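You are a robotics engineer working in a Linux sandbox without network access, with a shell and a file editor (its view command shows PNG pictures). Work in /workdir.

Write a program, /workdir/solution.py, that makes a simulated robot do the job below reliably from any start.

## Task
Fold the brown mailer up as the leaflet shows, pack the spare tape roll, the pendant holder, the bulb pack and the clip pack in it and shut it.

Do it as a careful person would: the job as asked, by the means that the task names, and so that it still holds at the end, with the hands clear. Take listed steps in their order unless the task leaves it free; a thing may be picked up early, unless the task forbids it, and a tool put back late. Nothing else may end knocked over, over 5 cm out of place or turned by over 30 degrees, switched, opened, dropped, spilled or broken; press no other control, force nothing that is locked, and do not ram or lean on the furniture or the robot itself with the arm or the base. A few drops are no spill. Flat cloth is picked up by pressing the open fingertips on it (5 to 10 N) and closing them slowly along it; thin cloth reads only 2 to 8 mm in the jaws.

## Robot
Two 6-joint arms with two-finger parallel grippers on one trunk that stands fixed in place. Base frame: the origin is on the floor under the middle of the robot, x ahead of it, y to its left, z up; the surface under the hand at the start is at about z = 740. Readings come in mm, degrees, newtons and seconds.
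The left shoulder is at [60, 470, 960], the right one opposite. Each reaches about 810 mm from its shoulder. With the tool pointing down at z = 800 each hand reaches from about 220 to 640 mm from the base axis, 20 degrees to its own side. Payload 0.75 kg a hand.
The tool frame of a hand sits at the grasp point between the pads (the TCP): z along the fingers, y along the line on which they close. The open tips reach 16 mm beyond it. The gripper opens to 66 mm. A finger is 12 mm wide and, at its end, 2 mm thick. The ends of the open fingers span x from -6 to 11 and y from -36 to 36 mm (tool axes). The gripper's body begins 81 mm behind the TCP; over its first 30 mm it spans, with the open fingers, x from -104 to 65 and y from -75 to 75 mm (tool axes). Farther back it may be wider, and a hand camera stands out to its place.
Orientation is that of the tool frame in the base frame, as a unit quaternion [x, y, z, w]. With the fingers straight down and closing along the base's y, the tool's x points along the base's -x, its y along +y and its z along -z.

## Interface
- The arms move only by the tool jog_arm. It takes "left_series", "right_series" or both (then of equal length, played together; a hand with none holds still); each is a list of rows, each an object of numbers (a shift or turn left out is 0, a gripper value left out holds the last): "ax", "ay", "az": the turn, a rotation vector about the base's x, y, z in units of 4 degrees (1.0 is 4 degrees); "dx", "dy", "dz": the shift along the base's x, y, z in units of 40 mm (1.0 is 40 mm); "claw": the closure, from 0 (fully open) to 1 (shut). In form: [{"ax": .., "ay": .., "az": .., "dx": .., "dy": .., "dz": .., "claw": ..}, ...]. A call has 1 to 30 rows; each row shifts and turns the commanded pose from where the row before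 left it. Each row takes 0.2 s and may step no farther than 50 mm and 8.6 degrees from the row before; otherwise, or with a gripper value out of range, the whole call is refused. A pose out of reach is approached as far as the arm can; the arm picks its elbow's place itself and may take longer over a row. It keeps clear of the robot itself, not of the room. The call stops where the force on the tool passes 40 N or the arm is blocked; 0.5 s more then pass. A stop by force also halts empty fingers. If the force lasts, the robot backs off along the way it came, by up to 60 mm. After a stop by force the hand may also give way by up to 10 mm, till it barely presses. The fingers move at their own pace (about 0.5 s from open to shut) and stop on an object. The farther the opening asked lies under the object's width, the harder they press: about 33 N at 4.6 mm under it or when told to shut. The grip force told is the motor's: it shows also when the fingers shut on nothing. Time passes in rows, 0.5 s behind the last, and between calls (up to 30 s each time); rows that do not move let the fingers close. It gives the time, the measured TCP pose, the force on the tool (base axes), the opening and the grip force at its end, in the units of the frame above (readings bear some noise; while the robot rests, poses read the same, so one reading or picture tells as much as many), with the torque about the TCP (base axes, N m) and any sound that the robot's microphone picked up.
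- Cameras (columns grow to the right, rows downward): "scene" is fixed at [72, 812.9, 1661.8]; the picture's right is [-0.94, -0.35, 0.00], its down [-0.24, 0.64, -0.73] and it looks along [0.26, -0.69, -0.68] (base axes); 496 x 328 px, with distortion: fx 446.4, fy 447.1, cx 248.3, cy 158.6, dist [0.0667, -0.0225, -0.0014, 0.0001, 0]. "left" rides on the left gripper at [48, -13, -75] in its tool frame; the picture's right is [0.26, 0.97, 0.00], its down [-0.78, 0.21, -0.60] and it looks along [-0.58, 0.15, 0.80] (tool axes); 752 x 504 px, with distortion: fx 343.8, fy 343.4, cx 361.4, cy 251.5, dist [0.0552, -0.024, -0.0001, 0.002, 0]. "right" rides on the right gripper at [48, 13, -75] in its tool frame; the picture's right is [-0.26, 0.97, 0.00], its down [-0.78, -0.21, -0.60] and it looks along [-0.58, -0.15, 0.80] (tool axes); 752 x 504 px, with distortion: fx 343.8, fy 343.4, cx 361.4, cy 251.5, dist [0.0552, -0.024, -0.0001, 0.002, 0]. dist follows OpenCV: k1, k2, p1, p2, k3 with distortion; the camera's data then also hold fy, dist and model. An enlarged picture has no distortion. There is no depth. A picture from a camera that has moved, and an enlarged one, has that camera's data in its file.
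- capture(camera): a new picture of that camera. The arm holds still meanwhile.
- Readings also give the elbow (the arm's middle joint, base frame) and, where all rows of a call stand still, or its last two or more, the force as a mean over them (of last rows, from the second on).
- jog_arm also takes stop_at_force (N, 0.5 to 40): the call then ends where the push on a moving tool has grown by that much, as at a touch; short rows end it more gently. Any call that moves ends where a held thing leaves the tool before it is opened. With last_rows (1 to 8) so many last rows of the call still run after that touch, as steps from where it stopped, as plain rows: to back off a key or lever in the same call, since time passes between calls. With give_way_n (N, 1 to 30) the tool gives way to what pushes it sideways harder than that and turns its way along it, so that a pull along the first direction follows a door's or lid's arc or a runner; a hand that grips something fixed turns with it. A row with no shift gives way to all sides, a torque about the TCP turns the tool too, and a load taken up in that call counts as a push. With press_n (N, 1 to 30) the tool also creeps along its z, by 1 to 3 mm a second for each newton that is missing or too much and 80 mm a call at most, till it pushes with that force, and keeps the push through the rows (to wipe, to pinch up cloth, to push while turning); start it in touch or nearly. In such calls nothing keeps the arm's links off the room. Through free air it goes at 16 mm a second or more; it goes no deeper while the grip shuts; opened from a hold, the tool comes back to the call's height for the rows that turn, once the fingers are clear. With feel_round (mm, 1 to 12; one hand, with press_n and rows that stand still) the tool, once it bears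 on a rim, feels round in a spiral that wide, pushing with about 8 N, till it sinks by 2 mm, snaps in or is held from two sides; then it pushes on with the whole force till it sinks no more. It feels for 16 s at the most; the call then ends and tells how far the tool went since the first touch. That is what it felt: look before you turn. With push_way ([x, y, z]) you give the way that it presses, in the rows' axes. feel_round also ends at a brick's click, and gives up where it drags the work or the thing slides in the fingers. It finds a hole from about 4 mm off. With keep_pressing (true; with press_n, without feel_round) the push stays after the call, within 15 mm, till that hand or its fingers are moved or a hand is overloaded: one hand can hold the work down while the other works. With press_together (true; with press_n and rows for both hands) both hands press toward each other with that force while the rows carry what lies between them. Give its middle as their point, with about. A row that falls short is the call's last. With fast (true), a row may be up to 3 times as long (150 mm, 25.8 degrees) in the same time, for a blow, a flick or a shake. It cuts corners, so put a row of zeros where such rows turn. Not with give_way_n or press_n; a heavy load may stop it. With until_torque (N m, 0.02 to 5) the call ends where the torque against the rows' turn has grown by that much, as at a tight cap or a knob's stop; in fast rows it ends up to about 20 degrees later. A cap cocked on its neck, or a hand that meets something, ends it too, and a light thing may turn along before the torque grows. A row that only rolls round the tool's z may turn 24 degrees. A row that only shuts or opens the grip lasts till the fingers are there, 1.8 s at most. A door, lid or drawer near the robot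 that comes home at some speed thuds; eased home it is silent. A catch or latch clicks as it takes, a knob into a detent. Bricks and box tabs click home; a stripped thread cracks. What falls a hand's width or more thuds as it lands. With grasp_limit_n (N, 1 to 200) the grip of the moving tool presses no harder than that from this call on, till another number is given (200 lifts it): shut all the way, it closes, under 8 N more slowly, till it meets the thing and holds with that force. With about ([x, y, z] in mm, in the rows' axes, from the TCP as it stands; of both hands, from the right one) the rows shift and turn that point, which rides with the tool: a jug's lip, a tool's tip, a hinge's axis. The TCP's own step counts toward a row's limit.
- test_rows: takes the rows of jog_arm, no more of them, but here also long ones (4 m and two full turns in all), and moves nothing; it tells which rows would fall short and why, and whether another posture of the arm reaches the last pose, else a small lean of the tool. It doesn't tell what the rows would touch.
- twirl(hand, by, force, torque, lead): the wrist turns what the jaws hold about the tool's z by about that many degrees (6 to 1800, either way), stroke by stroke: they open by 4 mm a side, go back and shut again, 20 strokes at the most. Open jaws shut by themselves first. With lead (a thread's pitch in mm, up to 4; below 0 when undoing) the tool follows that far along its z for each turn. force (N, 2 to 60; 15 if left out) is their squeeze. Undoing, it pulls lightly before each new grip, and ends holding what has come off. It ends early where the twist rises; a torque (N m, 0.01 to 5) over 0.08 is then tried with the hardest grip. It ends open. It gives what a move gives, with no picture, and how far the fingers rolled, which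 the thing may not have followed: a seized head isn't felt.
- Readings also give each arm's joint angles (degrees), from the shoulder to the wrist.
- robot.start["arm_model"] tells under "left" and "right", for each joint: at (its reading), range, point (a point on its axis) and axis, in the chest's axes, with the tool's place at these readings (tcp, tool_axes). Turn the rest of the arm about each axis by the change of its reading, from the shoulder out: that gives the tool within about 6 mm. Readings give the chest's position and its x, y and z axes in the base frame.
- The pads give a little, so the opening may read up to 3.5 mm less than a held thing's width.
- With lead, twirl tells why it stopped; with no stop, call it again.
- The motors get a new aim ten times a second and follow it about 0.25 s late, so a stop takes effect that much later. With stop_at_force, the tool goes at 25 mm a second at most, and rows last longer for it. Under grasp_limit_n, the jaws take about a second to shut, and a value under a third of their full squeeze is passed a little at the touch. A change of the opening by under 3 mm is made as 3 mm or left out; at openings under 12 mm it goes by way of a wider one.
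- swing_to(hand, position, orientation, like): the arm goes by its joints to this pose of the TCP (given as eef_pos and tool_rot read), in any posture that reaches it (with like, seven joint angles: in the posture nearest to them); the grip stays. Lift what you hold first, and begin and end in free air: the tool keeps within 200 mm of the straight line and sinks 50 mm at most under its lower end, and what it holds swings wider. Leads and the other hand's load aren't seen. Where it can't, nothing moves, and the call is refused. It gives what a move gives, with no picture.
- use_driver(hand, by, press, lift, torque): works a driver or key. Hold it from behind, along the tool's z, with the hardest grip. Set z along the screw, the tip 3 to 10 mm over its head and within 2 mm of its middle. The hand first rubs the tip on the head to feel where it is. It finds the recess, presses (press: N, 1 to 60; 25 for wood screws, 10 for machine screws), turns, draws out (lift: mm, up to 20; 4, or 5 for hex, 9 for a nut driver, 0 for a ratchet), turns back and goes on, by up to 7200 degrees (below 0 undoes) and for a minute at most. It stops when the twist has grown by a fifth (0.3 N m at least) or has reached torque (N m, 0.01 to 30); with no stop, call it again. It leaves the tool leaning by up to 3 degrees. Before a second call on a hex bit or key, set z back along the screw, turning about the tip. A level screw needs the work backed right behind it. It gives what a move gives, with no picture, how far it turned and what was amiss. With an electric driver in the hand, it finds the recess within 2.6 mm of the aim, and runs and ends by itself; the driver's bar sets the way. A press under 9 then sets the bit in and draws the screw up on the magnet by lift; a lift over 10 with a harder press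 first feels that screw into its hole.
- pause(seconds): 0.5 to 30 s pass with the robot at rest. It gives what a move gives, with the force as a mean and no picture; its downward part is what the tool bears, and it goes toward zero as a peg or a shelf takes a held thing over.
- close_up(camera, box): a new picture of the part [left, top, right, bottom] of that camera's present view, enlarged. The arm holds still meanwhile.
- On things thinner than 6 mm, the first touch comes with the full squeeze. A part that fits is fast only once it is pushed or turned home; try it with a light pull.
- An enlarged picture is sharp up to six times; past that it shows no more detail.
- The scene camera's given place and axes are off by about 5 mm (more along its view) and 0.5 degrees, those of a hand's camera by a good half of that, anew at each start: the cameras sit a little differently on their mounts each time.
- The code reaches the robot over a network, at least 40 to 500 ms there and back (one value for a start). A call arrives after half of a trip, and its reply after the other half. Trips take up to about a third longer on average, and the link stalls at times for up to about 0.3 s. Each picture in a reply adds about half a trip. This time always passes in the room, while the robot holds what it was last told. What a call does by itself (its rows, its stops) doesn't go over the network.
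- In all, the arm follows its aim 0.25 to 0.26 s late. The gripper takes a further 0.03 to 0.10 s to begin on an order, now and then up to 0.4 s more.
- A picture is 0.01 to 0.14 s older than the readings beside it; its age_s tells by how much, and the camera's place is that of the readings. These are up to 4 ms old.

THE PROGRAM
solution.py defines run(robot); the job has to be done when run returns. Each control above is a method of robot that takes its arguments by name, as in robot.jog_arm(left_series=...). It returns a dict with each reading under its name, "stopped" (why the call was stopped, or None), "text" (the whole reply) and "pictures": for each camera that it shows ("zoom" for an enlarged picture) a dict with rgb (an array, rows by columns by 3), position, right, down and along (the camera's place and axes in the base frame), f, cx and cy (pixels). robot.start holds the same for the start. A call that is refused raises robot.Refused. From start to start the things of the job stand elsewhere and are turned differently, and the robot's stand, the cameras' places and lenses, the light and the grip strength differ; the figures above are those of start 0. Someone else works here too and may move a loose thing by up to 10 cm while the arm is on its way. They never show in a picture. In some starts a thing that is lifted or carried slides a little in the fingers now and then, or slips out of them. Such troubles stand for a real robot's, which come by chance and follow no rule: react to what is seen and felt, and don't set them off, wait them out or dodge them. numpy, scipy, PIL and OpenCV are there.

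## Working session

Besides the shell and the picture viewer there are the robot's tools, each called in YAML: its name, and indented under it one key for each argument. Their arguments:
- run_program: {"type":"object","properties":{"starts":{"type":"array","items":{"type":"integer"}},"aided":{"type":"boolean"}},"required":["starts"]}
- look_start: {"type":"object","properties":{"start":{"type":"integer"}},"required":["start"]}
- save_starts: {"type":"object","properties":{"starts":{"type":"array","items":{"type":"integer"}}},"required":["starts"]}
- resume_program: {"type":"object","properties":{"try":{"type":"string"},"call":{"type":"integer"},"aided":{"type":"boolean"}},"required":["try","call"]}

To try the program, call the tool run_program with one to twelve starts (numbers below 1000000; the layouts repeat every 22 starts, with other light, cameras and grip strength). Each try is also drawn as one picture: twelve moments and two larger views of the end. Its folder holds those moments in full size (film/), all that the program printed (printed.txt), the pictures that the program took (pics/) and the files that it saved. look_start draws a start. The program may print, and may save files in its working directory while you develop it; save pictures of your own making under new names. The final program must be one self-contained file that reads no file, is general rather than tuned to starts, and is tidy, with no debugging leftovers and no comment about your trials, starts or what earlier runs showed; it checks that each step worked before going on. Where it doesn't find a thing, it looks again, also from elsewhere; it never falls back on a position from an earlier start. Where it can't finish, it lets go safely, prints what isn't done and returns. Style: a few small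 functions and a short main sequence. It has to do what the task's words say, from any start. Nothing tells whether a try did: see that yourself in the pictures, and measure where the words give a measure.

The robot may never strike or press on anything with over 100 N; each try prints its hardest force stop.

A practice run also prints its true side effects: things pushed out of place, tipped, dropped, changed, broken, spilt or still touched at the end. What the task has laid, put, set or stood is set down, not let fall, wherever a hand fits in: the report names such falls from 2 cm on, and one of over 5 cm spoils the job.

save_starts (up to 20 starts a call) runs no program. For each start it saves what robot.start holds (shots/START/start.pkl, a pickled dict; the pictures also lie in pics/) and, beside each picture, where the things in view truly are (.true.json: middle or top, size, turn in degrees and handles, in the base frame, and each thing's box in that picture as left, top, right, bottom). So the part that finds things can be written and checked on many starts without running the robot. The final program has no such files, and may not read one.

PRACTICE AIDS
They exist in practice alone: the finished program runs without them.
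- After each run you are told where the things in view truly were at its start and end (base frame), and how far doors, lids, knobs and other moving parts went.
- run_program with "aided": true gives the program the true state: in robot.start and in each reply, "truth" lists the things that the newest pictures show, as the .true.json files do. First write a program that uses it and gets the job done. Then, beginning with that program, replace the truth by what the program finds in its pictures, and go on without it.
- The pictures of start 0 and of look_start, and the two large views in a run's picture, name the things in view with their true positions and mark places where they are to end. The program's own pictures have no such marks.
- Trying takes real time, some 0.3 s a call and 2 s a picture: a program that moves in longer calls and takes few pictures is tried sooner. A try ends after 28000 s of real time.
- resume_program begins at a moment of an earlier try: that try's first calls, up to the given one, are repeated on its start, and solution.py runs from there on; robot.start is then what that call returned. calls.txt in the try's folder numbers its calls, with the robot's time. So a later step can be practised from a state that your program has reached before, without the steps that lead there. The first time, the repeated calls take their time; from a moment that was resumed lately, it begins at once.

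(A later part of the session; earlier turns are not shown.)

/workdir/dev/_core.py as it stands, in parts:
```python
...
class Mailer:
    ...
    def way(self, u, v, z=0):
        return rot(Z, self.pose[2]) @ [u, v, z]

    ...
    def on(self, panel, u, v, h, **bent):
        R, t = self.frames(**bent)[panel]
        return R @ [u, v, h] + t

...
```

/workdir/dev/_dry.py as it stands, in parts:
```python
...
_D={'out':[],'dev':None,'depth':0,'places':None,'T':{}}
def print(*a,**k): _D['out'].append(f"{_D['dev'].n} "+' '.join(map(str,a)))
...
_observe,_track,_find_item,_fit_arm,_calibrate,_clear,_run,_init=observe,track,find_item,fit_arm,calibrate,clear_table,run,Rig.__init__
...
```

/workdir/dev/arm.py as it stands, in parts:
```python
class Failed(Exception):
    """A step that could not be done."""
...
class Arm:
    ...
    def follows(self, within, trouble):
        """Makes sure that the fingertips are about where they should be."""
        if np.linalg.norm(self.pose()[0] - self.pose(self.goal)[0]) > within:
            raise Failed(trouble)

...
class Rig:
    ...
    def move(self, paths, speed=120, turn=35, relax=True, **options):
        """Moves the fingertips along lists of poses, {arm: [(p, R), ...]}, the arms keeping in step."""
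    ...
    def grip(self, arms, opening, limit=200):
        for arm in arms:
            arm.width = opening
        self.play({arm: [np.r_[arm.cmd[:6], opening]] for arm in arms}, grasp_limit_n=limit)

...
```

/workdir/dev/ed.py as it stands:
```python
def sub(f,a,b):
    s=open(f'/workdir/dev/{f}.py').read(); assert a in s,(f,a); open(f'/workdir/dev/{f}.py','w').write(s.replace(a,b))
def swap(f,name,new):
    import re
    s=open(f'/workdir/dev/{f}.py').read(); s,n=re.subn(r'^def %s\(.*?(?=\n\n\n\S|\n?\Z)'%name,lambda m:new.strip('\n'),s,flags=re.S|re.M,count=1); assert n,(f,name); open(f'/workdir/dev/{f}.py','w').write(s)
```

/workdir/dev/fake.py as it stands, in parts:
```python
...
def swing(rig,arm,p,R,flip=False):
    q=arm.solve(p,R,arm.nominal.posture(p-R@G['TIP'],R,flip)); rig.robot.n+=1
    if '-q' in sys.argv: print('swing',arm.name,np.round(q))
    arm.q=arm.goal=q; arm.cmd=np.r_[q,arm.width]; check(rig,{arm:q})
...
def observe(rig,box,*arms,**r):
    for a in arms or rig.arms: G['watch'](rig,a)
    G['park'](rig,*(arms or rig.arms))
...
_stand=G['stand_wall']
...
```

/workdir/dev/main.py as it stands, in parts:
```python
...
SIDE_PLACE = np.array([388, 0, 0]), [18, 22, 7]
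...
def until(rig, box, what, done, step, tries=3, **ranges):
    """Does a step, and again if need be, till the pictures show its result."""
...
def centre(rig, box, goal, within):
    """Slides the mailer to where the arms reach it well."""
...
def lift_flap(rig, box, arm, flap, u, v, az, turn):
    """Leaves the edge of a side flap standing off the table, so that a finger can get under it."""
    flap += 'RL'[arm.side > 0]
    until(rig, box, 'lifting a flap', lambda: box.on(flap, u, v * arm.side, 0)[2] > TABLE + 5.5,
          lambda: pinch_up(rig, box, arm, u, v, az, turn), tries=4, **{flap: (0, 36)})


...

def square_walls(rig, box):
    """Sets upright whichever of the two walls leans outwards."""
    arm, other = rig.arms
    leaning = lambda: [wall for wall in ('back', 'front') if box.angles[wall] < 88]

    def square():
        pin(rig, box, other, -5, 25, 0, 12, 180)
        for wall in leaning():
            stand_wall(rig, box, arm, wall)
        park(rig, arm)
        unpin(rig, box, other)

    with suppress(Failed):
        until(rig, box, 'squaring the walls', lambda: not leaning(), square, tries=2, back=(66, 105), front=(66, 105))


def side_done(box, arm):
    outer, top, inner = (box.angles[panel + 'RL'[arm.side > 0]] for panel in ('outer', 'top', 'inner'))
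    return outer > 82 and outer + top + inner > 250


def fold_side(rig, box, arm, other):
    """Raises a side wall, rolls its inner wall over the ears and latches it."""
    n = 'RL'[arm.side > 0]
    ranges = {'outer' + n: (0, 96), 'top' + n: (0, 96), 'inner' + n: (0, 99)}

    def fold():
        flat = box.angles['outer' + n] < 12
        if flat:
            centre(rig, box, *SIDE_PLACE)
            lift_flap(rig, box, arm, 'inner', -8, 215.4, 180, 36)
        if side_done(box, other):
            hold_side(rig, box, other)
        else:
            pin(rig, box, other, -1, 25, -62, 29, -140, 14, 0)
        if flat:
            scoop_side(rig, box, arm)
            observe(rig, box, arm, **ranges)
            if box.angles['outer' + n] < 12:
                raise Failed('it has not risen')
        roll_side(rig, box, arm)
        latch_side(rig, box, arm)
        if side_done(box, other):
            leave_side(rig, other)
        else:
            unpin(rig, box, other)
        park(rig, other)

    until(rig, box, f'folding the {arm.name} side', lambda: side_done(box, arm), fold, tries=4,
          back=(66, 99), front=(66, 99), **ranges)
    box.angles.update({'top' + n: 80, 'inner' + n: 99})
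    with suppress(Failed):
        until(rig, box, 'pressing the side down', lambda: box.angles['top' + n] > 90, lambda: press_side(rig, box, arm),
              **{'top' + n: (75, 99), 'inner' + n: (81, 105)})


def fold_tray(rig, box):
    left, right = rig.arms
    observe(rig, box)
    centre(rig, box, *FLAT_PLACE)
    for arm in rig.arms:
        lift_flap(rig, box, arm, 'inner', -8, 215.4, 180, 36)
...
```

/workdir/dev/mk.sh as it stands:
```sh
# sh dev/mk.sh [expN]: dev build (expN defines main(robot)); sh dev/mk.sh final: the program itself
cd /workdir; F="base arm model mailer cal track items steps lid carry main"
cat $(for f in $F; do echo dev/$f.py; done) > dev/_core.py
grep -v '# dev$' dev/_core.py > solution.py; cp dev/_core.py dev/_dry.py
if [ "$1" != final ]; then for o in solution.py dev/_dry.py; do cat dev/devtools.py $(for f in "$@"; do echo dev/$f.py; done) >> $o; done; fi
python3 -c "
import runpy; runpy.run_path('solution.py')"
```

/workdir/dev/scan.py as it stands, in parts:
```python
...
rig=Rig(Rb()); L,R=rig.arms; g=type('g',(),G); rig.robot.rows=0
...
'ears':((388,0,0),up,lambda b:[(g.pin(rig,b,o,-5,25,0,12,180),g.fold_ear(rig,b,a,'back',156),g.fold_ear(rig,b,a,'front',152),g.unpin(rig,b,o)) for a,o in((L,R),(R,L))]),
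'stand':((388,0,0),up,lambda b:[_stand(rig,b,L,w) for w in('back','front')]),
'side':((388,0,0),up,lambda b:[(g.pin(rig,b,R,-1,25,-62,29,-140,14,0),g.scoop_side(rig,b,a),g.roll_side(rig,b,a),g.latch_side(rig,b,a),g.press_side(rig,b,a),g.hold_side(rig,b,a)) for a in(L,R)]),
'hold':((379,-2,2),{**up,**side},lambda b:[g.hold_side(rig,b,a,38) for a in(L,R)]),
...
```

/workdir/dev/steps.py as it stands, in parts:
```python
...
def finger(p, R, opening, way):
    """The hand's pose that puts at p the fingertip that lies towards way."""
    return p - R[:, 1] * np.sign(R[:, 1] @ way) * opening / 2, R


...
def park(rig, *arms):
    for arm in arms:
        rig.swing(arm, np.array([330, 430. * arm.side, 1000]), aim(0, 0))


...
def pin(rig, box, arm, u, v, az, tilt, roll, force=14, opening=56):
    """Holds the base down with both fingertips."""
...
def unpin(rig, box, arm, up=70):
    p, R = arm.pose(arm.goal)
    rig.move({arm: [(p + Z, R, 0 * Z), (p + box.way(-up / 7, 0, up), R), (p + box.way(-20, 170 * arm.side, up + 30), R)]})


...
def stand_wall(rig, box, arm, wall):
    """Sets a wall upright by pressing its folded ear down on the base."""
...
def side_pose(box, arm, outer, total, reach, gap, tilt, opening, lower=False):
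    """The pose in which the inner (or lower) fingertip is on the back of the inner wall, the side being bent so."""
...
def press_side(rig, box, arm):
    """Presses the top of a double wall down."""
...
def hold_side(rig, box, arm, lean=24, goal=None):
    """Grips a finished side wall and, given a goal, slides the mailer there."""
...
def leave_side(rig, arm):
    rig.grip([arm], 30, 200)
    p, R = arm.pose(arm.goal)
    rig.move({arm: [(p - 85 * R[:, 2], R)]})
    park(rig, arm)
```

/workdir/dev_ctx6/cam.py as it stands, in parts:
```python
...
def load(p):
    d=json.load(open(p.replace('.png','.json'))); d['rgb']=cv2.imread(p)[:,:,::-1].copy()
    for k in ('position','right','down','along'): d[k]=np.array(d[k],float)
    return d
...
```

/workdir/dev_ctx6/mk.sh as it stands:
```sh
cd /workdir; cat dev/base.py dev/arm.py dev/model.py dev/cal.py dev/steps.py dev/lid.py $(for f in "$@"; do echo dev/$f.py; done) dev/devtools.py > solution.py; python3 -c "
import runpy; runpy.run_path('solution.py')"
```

```bash
cd /workdir; grep -H -E "not in the grip|not where|cannot be found" runs/06[456]_start*/dev.txt | cut -c6-150; ls runs/066_start7 | grep -v -E "sync|ck_"; python3 - <<'E'
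import pickle,glob,numpy as np
for run in sorted(glob.glob('/workdir/runs/06[456]_start*')):
    last={}; out=[]
    L=pickle.load(open(run+'/log.pkl','rb'))
    for n,k,a,o in L:
        w=' '.join(o['where'])
        if o.get('stopped') and ('carry' in w or 'take' in w or 'pack_item' in w or 'put_aside' in w): out.append((n,o['where'][-3:],o['stopped'][:60]))
        for t in o.get('truth',[]):
            if any(t['name'].endswith(x) for x in ('roll','holder','pack','brown mailer')) and 'centre' in t:
                c=np.array(t['centre']); nm=t['name']
                if nm in last and np.linalg.norm(c-last[nm])>12 and nm!='brown mailer' and min(np.linalg.norm(c-o['left_eef_pos']),np.linalg.norm(c-o['right_eef_pos']))>45 if 'left_eef_pos' in o else False: out.append((n,nm[-6:],np.round(last[nm]).tolist(),np.round(c).tolist(),o['where'][-2:]))
                if nm=='brown mailer' and nm in last and n<200 and np.linalg.norm(c-last[nm])>15 and 'drag' not in w and 'lift' not in w and 'watch' not in w: out.append((n,'M',np.round(last[nm]).tolist(),np.round(c).tolist(),o['where'][-2:]))
                last[nm]=c
    if out: print(run[14:],*out[:4],sep='\n   ')
E
```

```text
064_start4/dev.txt:767 the tape roll is not where it was
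064_start4/dev.txt:806 the tape roll is not where it was
064_start4/dev.txt:845 the tape roll is not where it was
065_start1/dev.txt:85 the clip pack is not where it was
065_start1/dev.txt:105 the clip pack is not where it was
065_start1/dev.txt:124 the clip pack is not where it was
065_start1/dev.txt:143 the clip pack is not where it was
065_start2/dev.txt:77 the tape roll is not in the grip
calls.txt
dev.txt
film
film.png
items.pkl
log.pkl
pics
printed.txt
solution.py
064_start0
   (958, 'e roll', [395.0, 33.0, 751.0], [369.0, 18.0, 755.0], ['lift:758', 'move:266'])
   (958, 'holder', [403.0, -36.0, 759.0], [363.0, -50.0, 767.0], ['lift:758', 'move:266'])
   (958, 'b pack', [347.0, 34.0, 758.0], [321.0, 29.0, 762.0], ['lift:758', 'move:266'])
   (958, 'p pack', [351.0, -30.0, 754.0], [313.0, -35.0, 762.0], ['lift:758', 'move:266'])
065_start2
   (75, ['put_aside:1203', 'carry:1177', 'move:273'], 'stopped in row 9 (left hand): the held thing left the tool; ')
   (75, 'e roll', [345.0, 217.0, 761.0], [352.0, 332.0, 748.0], ['carry:1177', 'move:273'])
065_start4
   (925, 'e roll', [410.0, 25.0, 752.0], [409.0, 52.0, 780.0], ['retreat:1248', 'move:273'])
   (925, 'holder', [419.0, -42.0, 759.0], [414.0, 9.0, 771.0], ['retreat:1248', 'move:273'])
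   (925, 'b pack', [363.0, 25.0, 758.0], [360.0, 98.0, 805.0], ['retreat:1248', 'move:273'])
   (925, 'p pack', [371.0, -38.0, 754.0], [366.0, 25.0, 771.0], ['retreat:1248', 'move:273'])
065_start9
   (885, 'e roll', [400.0, 33.0, 752.0], [379.0, 55.0, 779.0], ['retreat:1248', 'move:273'])
   (885, 'holder', [409.0, -34.0, 759.0], [389.0, 13.0, 771.0], ['retreat:1248', 'move:273'])
   (885, 'b pack', [352.0, 34.0, 758.0], [337.0, 97.0, 812.0], ['retreat:1248', 'move:273'])
   (885, 'p pack', [359.0, -29.0, 754.0], [336.0, 42.0, 791.0], ['retreat:1248', 'move:273'])
066_start14
   (945, 'e roll', [408.0, 16.0, 752.0], [378.0, 201.0, 785.0], ['unpin:837', 'move:276'])
   (945, 'holder', [416.0, -52.0, 759.0], [388.0, 134.0, 773.0], ['unpin:837', 'move:276'])
   (945, 'b pack', [358.0, 15.0, 758.0], [329.0, 196.0, 791.0], ['unpin:837', 'move:276'])
   (945, 'p pack', [368.0, -47.0, 754.0], [340.0, 138.0, 770.0], ['unpin:837', 'move:276'])
```

```bash
cd /workdir; grep -h " item " runs/06[456]_start*/dev.txt | head -0; python3 - <<'E'
import pickle,glob,numpy as np
for run in sorted(glob.glob('/workdir/runs/06[456]_start*')):
    last={}; out=[]
    L=pickle.load(open(run+'/log.pkl','rb'))
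    for n,k,a,o in L:
        w=' '.join(o['where'])
        for t in o.get('truth',[]):
            if 'centre' in t and (not t['name'].startswith('brown mailer') or t['name']=='brown mailer'):
                c=np.array(t['centre']); nm=t['name']
                if nm in last and np.linalg.norm(c-last[nm])>12 and n<160 and not any(x in w for x in('carry','drag')) and not(abs(abs(c[1])-480)<20): out.append((n,nm[-10:],np.round(last[nm]).tolist(),np.round(c).tolist(),o['where'][-2:]))
                last[nm]=c
    if out: print(run[14:],*out[:3],sep='\n   ')
E
tail -5 runs/066_start7/calls.txt
```

```text
965 1892.8 s jog_arm
966 1894.7 s swing_to
967 1895.2 s capture
968 1897.4 s swing_to
969 1899.3 s swing_to
```

```bash
cd /workdir; python3 - <<'E'
import sys; sys.path.insert(0,'dev')
from ed import *
swap('steps','roll_side','''
def raise_side(rig, box, arm):
    """Stands the outer wall up by pushing on the inner one."""
    pose = lambda outer, total, tilt, opening, gap=1.5, reach=35: side_pose(box, arm, outer, total, reach, gap, tilt, opening)
    rig.grip([arm], 10)
    p, R, *_ = pose(20, 18, 52, 10, 20, 85)
    rig.swing(arm, p + 60 * Z, R)
    rig.move({arm: [(p, R)]})
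    rig.move({arm: [pose(20, 18, 52, 10, 20, 72), pose(20, 18, 52, 10, 16), pose(32, 28, 52, 10, 4), pose(50, 40, 50, 30),
                    pose(70, 52, 48, 50), pose(86, 62, 45, 56)]}, speed=60, relax=False)


def catch_side(rig, box, arm):
    """Takes a side that has sprung half open between the fingers and stands its outer wall up."""
    outer = 'outer' + 'RL'[arm.side > 0]
    first, R = box.angles[outer], side_pose(box, arm, 86, 62, 35, 1.5, 45, 66)[1]
    pose = lambda angle, gap=1.5: finger(box.on(outer, -4, 131 * arm.side, -gap, **{outer: angle}), R, 66, box.way(0, arm.side))
    rig.grip([arm], 66, 200)
    p, R = pose(first, 18)
    rig.swing(arm, p - 80 * R[:, 2], R)
    rig.move({arm: [(p, R)] + [pose(a) for a in np.linspace(first, 87, 5)]}, speed=50, relax=False)


def roll_side(rig, box, arm):
    """Rolls the inner wall over the ears while the other finger keeps the outer wall upright."""
    pose = lambda total, tilt, reach=35: side_pose(box, arm, 90, total, reach, 1.5, tilt, None)
    arm.follows(12, 'the side is caught')
    rig.move({arm: [pose(total, tilt) for total, tilt in ((75, 36), (90, 28), (105, 20), (120, 14), (135, 9))]}, speed=40, relax=False)
    arm.follows(14, 'the side is caught')
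    p, R, *_ = pose(160, 0, 43)
    rig.move({arm: [pose(148, 4, 38), (p, R, -3 * Z, 26), (p, R), (p, R)]}, speed=40, relax=False)
''')
swap('main','square_walls','''
def square_walls(rig, box, arm, other):
    """Sets upright whichever of the two walls leans outwards."""
    leaning = lambda: [wall for wall in ('back', 'front') if box.angles[wall] < 88]

    def square():
        pin(rig, box, other, -5, 25, 0, 12, 180)
        for wall in leaning():
            stand_wall(rig, box, arm, wall)
        park(rig, arm)
        unpin(rig, box, other)

    with suppress(Failed):
        until(rig, box, 'squaring the walls', lambda: not leaning(), square, tries=2, back=(66, 105), front=(66, 105))
''')
swap('main','fold_side','''
def fold_side(rig, box, arm, other):
    """Raises a side wall, rolls its inner wall over the ears and latches it."""
    outer, top, inner = (panel + 'RL'[arm.side > 0] for panel in ('outer', 'top', 'inner'))
    ranges = {'back': (66, 99), 'front': (66, 99), outer: (0, 96), top: (0, 96), inner: (0, 99)}
    first = not side_done(box, other)

    def fold():
        flat, rolled = box.angles[outer] < 12, box.angles[outer] + box.angles[top] + box.angles[inner] > 90
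        if flat:
            centre(rig, box, *SIDE_PLACE)
            lift_flap(rig, box, arm, 'inner', -8, 215.4, 180, 36)
        elif first and not rolled:
            square_walls(rig, box, other, arm)
        if first:
            pin(rig, box, other, -1, 25, -62, 29, -140, 14, 0)
        else:
            hold_side(rig, box, other)
        if flat:
            scoop_side(rig, box, arm)
            observe(rig, box, arm, **ranges)
            if box.angles[outer] < 12:
                raise Failed('it has not risen')
            if first and min(box.angles['back'], box.angles['front']) < 82:
                raise Failed('a wall leans outwards')
        (catch_side if rolled else raise_side)(rig, box, arm)
        roll_side(rig, box, arm)
        latch_side(rig, box, arm)
        if first:
            unpin(rig, box, other)
        else:
            leave_side(rig, other)
        park(rig, other)

    until(rig, box, f'folding the {arm.name} side', lambda: side_done(box, arm), fold, tries=5, **ranges)
    box.angles.update({top: 80, inner: 99})
    with suppress(Failed):
        until(rig, box, 'pressing the side down', lambda: box.angles[top] > 90, lambda: press_side(rig, box, arm),
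              **{top: (75, 99), inner: (81, 105)})
''')
sub('main','    square_walls(rig, box)\n','    square_walls(rig, box, left, right)\n')
sub('scan',"g.roll_side(rig,b,a)","g.raise_side(rig,b,a),g.roll_side(rig,b,a)")
sub('scan',"[_stand(rig,b,L,w) for w in('back','front')]),","[_stand(rig,b,a,w) for w in('back','front') for a in(L,R)]),'catch':((388,0,0),dict(up,outerL=50,outerR=57),lambda b:[g.catch_side(rig,b,a) for a in(L,R)]),")
E
cat > dev/exp33.py <<'E'
_FAULT={}
def _once(key):
    if key in _FAULT: return False
    _FAULT[key]=1; print('FAULT',key); return True
_START=int(re.search(r'start(\d+)',os.getcwd())[1]) if re.search(r'start(\d+)',os.getcwd()) else -1
_latch,_scoop=latch_side,scoop_side
def latch_side(rig,box,arm):
    if _D['k']==(1 if arm.side>0 else 2) and _once('latch'): raise Failed('injected')
    _latch(rig,box,arm)
def scoop_side(rig,box,arm):
    _scoop(rig,box,arm)
    if _D['k']==3 and _once('scoop'): raise Failed('injected')
def main(robot):
    x=robot.start['left_eef_pos'][0]; _D['k']=_K.get(round(x,0),0); print('cwd',os.getcwd(),x,_D['k']); _run(robot)
E
python3 - <<'E'
import pickle
K={}
for s,k in ((17,1),(18,2),(19,3)):
    x=pickle.load(open(f'/workdir/shots/{s}/start.pkl','rb'))['left_eef_pos'][0]; K[round(x,0)]=k
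print(K,[round(pickle.load(open(f'/workdir/shots/{s}/start.pkl','rb'))['left_eef_pos'][0],1) for s in (6,11,12,14,17,18,19,20,21)])
open('/workdir/dev/exp33.py','a').write(f'_K={K}\n')
E
sh dev/mk.sh exp33; python3 dev/fake.py; python3 dev/scan.py ears stand catch shut
```

```text
{329.0: 1, 380.0: 2, 395.0: 3} [335.3, 368.2, 375.7, 362.4, 329.0, 379.9, 395.0, 335.7, 315.2]
cwd /workdir 266.1 0
The mailer is folded, packed and shut.
dry ok, rows 1614
  scoop_wall:896 lfinger-bearL0 lfinger-fearL-1
  crease_wall:944 lfinger-wingL-10 lfinger-lid-5
  crease_wall:947 lfinger-wingL0
  drag:835 lbody-wingL-4 lrail-wingL-7 lrail-lid-6 lfinger-wingL-4 rrail-wingR0
  pin:851 rcam-lid-1 rrail-lid-1 rrail-wingR-1
  unpin:856 rcam-lid-1 rrail-lid0 rrail-wingR0 hands-2
  turn_wall:920 lcam-wingL-3
  fold_ear:972 lcam-fearL-2 hands-7 lcam-front-3 lfinger-front-1 lfinger-fearL-1 rcam-front-2 rcam-fearR-1
  fold_ear:975 lfinger-bearL-3 lfinger-fearL-8 rfinger-bearR-4 rfinger-fearR-9
  roll_side:1048 hands-8 lfinger-outerL-1 lfinger-topL-1 rfinger-outerR-1 rfinger-topR-1
  latch_side:1056 hands-4
  latch_side:1057 hands-1 lfinger-outerL-1 rfinger-outerR-1
  latch_side:1059 hands-5 lfinger-outerL-8 lfinger-topL-8 lfinger-innerL-7 lfinger-fearL-5 rfinger-outerR-8 rfinger-topR-8 rfinger-innerR-7 rfinger-fearR-5
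  latch_side:1060 hands-5 lfinger-outerL-8 lfinger-topL-8 lfinger-innerL-7 lfinger-fearL-5 rfinger-outerR-8 rfinger-topR-8 rfinger-innerR-7 rfinger-fearR-5
  latch_side:1061 hands-5 lfinger-fearL-1 rfinger-fearR-1
  latch_side:1064 hands-5
  latch_side:1065 hands-5
  pack_item:1292 lfinger-topL-2 lfinger-innerL-2 rfinger-topR-2 rfinger-innerR-2
  pack_item:1293 lfinger-topL-2 lfinger-innerL-2
  hold_side:1090 lfinger-outerL-2 lfinger-topL0 lfinger-innerL0 rfinger-outerR-2 rfinger-topR0 rfinger-innerR0
  fold_wing:1125 rfinger-lid-2 rfinger-wingR-2 lfinger-lid-2 lfinger-wingL-2
  fold_wing:1126 rfinger-lid-6 rfinger-wingR-6 lfinger-lid-6 lfinger-wingL-6
        (0, 0, 0)        (-8, -12, -4)    (-8, 12, 4)      (8, -12, -4)     (8, 12, 4)       (8, -12, 4)      (8, 12, -4)      (-8, -12, 4)     (-8, 12, -4)    
ears    p36 j1:20 w524   p16 j3:17 w527   p16 j3:17 w528   p30 j1:18 w536   p30 j1:18 w536   p30 j1:17 w540   p30 j1:17 w540   p16 j3:14 w532   p16 j3:14 w532  
stand   p98 j1:37 w376   p74 j3:32 w388   p74 j3:32 w388   p90 j1:34 w400   p90 j1:34 w400   p90 j3:35 w386   p90 j3:35 w386   p74 j3:30 w376   p74 j3:30 w376  
catch   p99 j1:38 w395   p95 j1:37 w408   p95 j1:37 w408   p99 j1:35 w421   p99 j1:36 w421   p99 j1:37 w407   p99 j1:37 w407   p95 j1:39 w394   p95 j1:38 w394  
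shut    p18 j1:27 w568   p13 j1:30 w547   p13 j1:24 w578   p28 j1:28 w558   p25 j1:21 w589   p25 j1:26 w573   p28 j1:24 w574   p13 j1:29 w562   p13 j1:26 w563  
```

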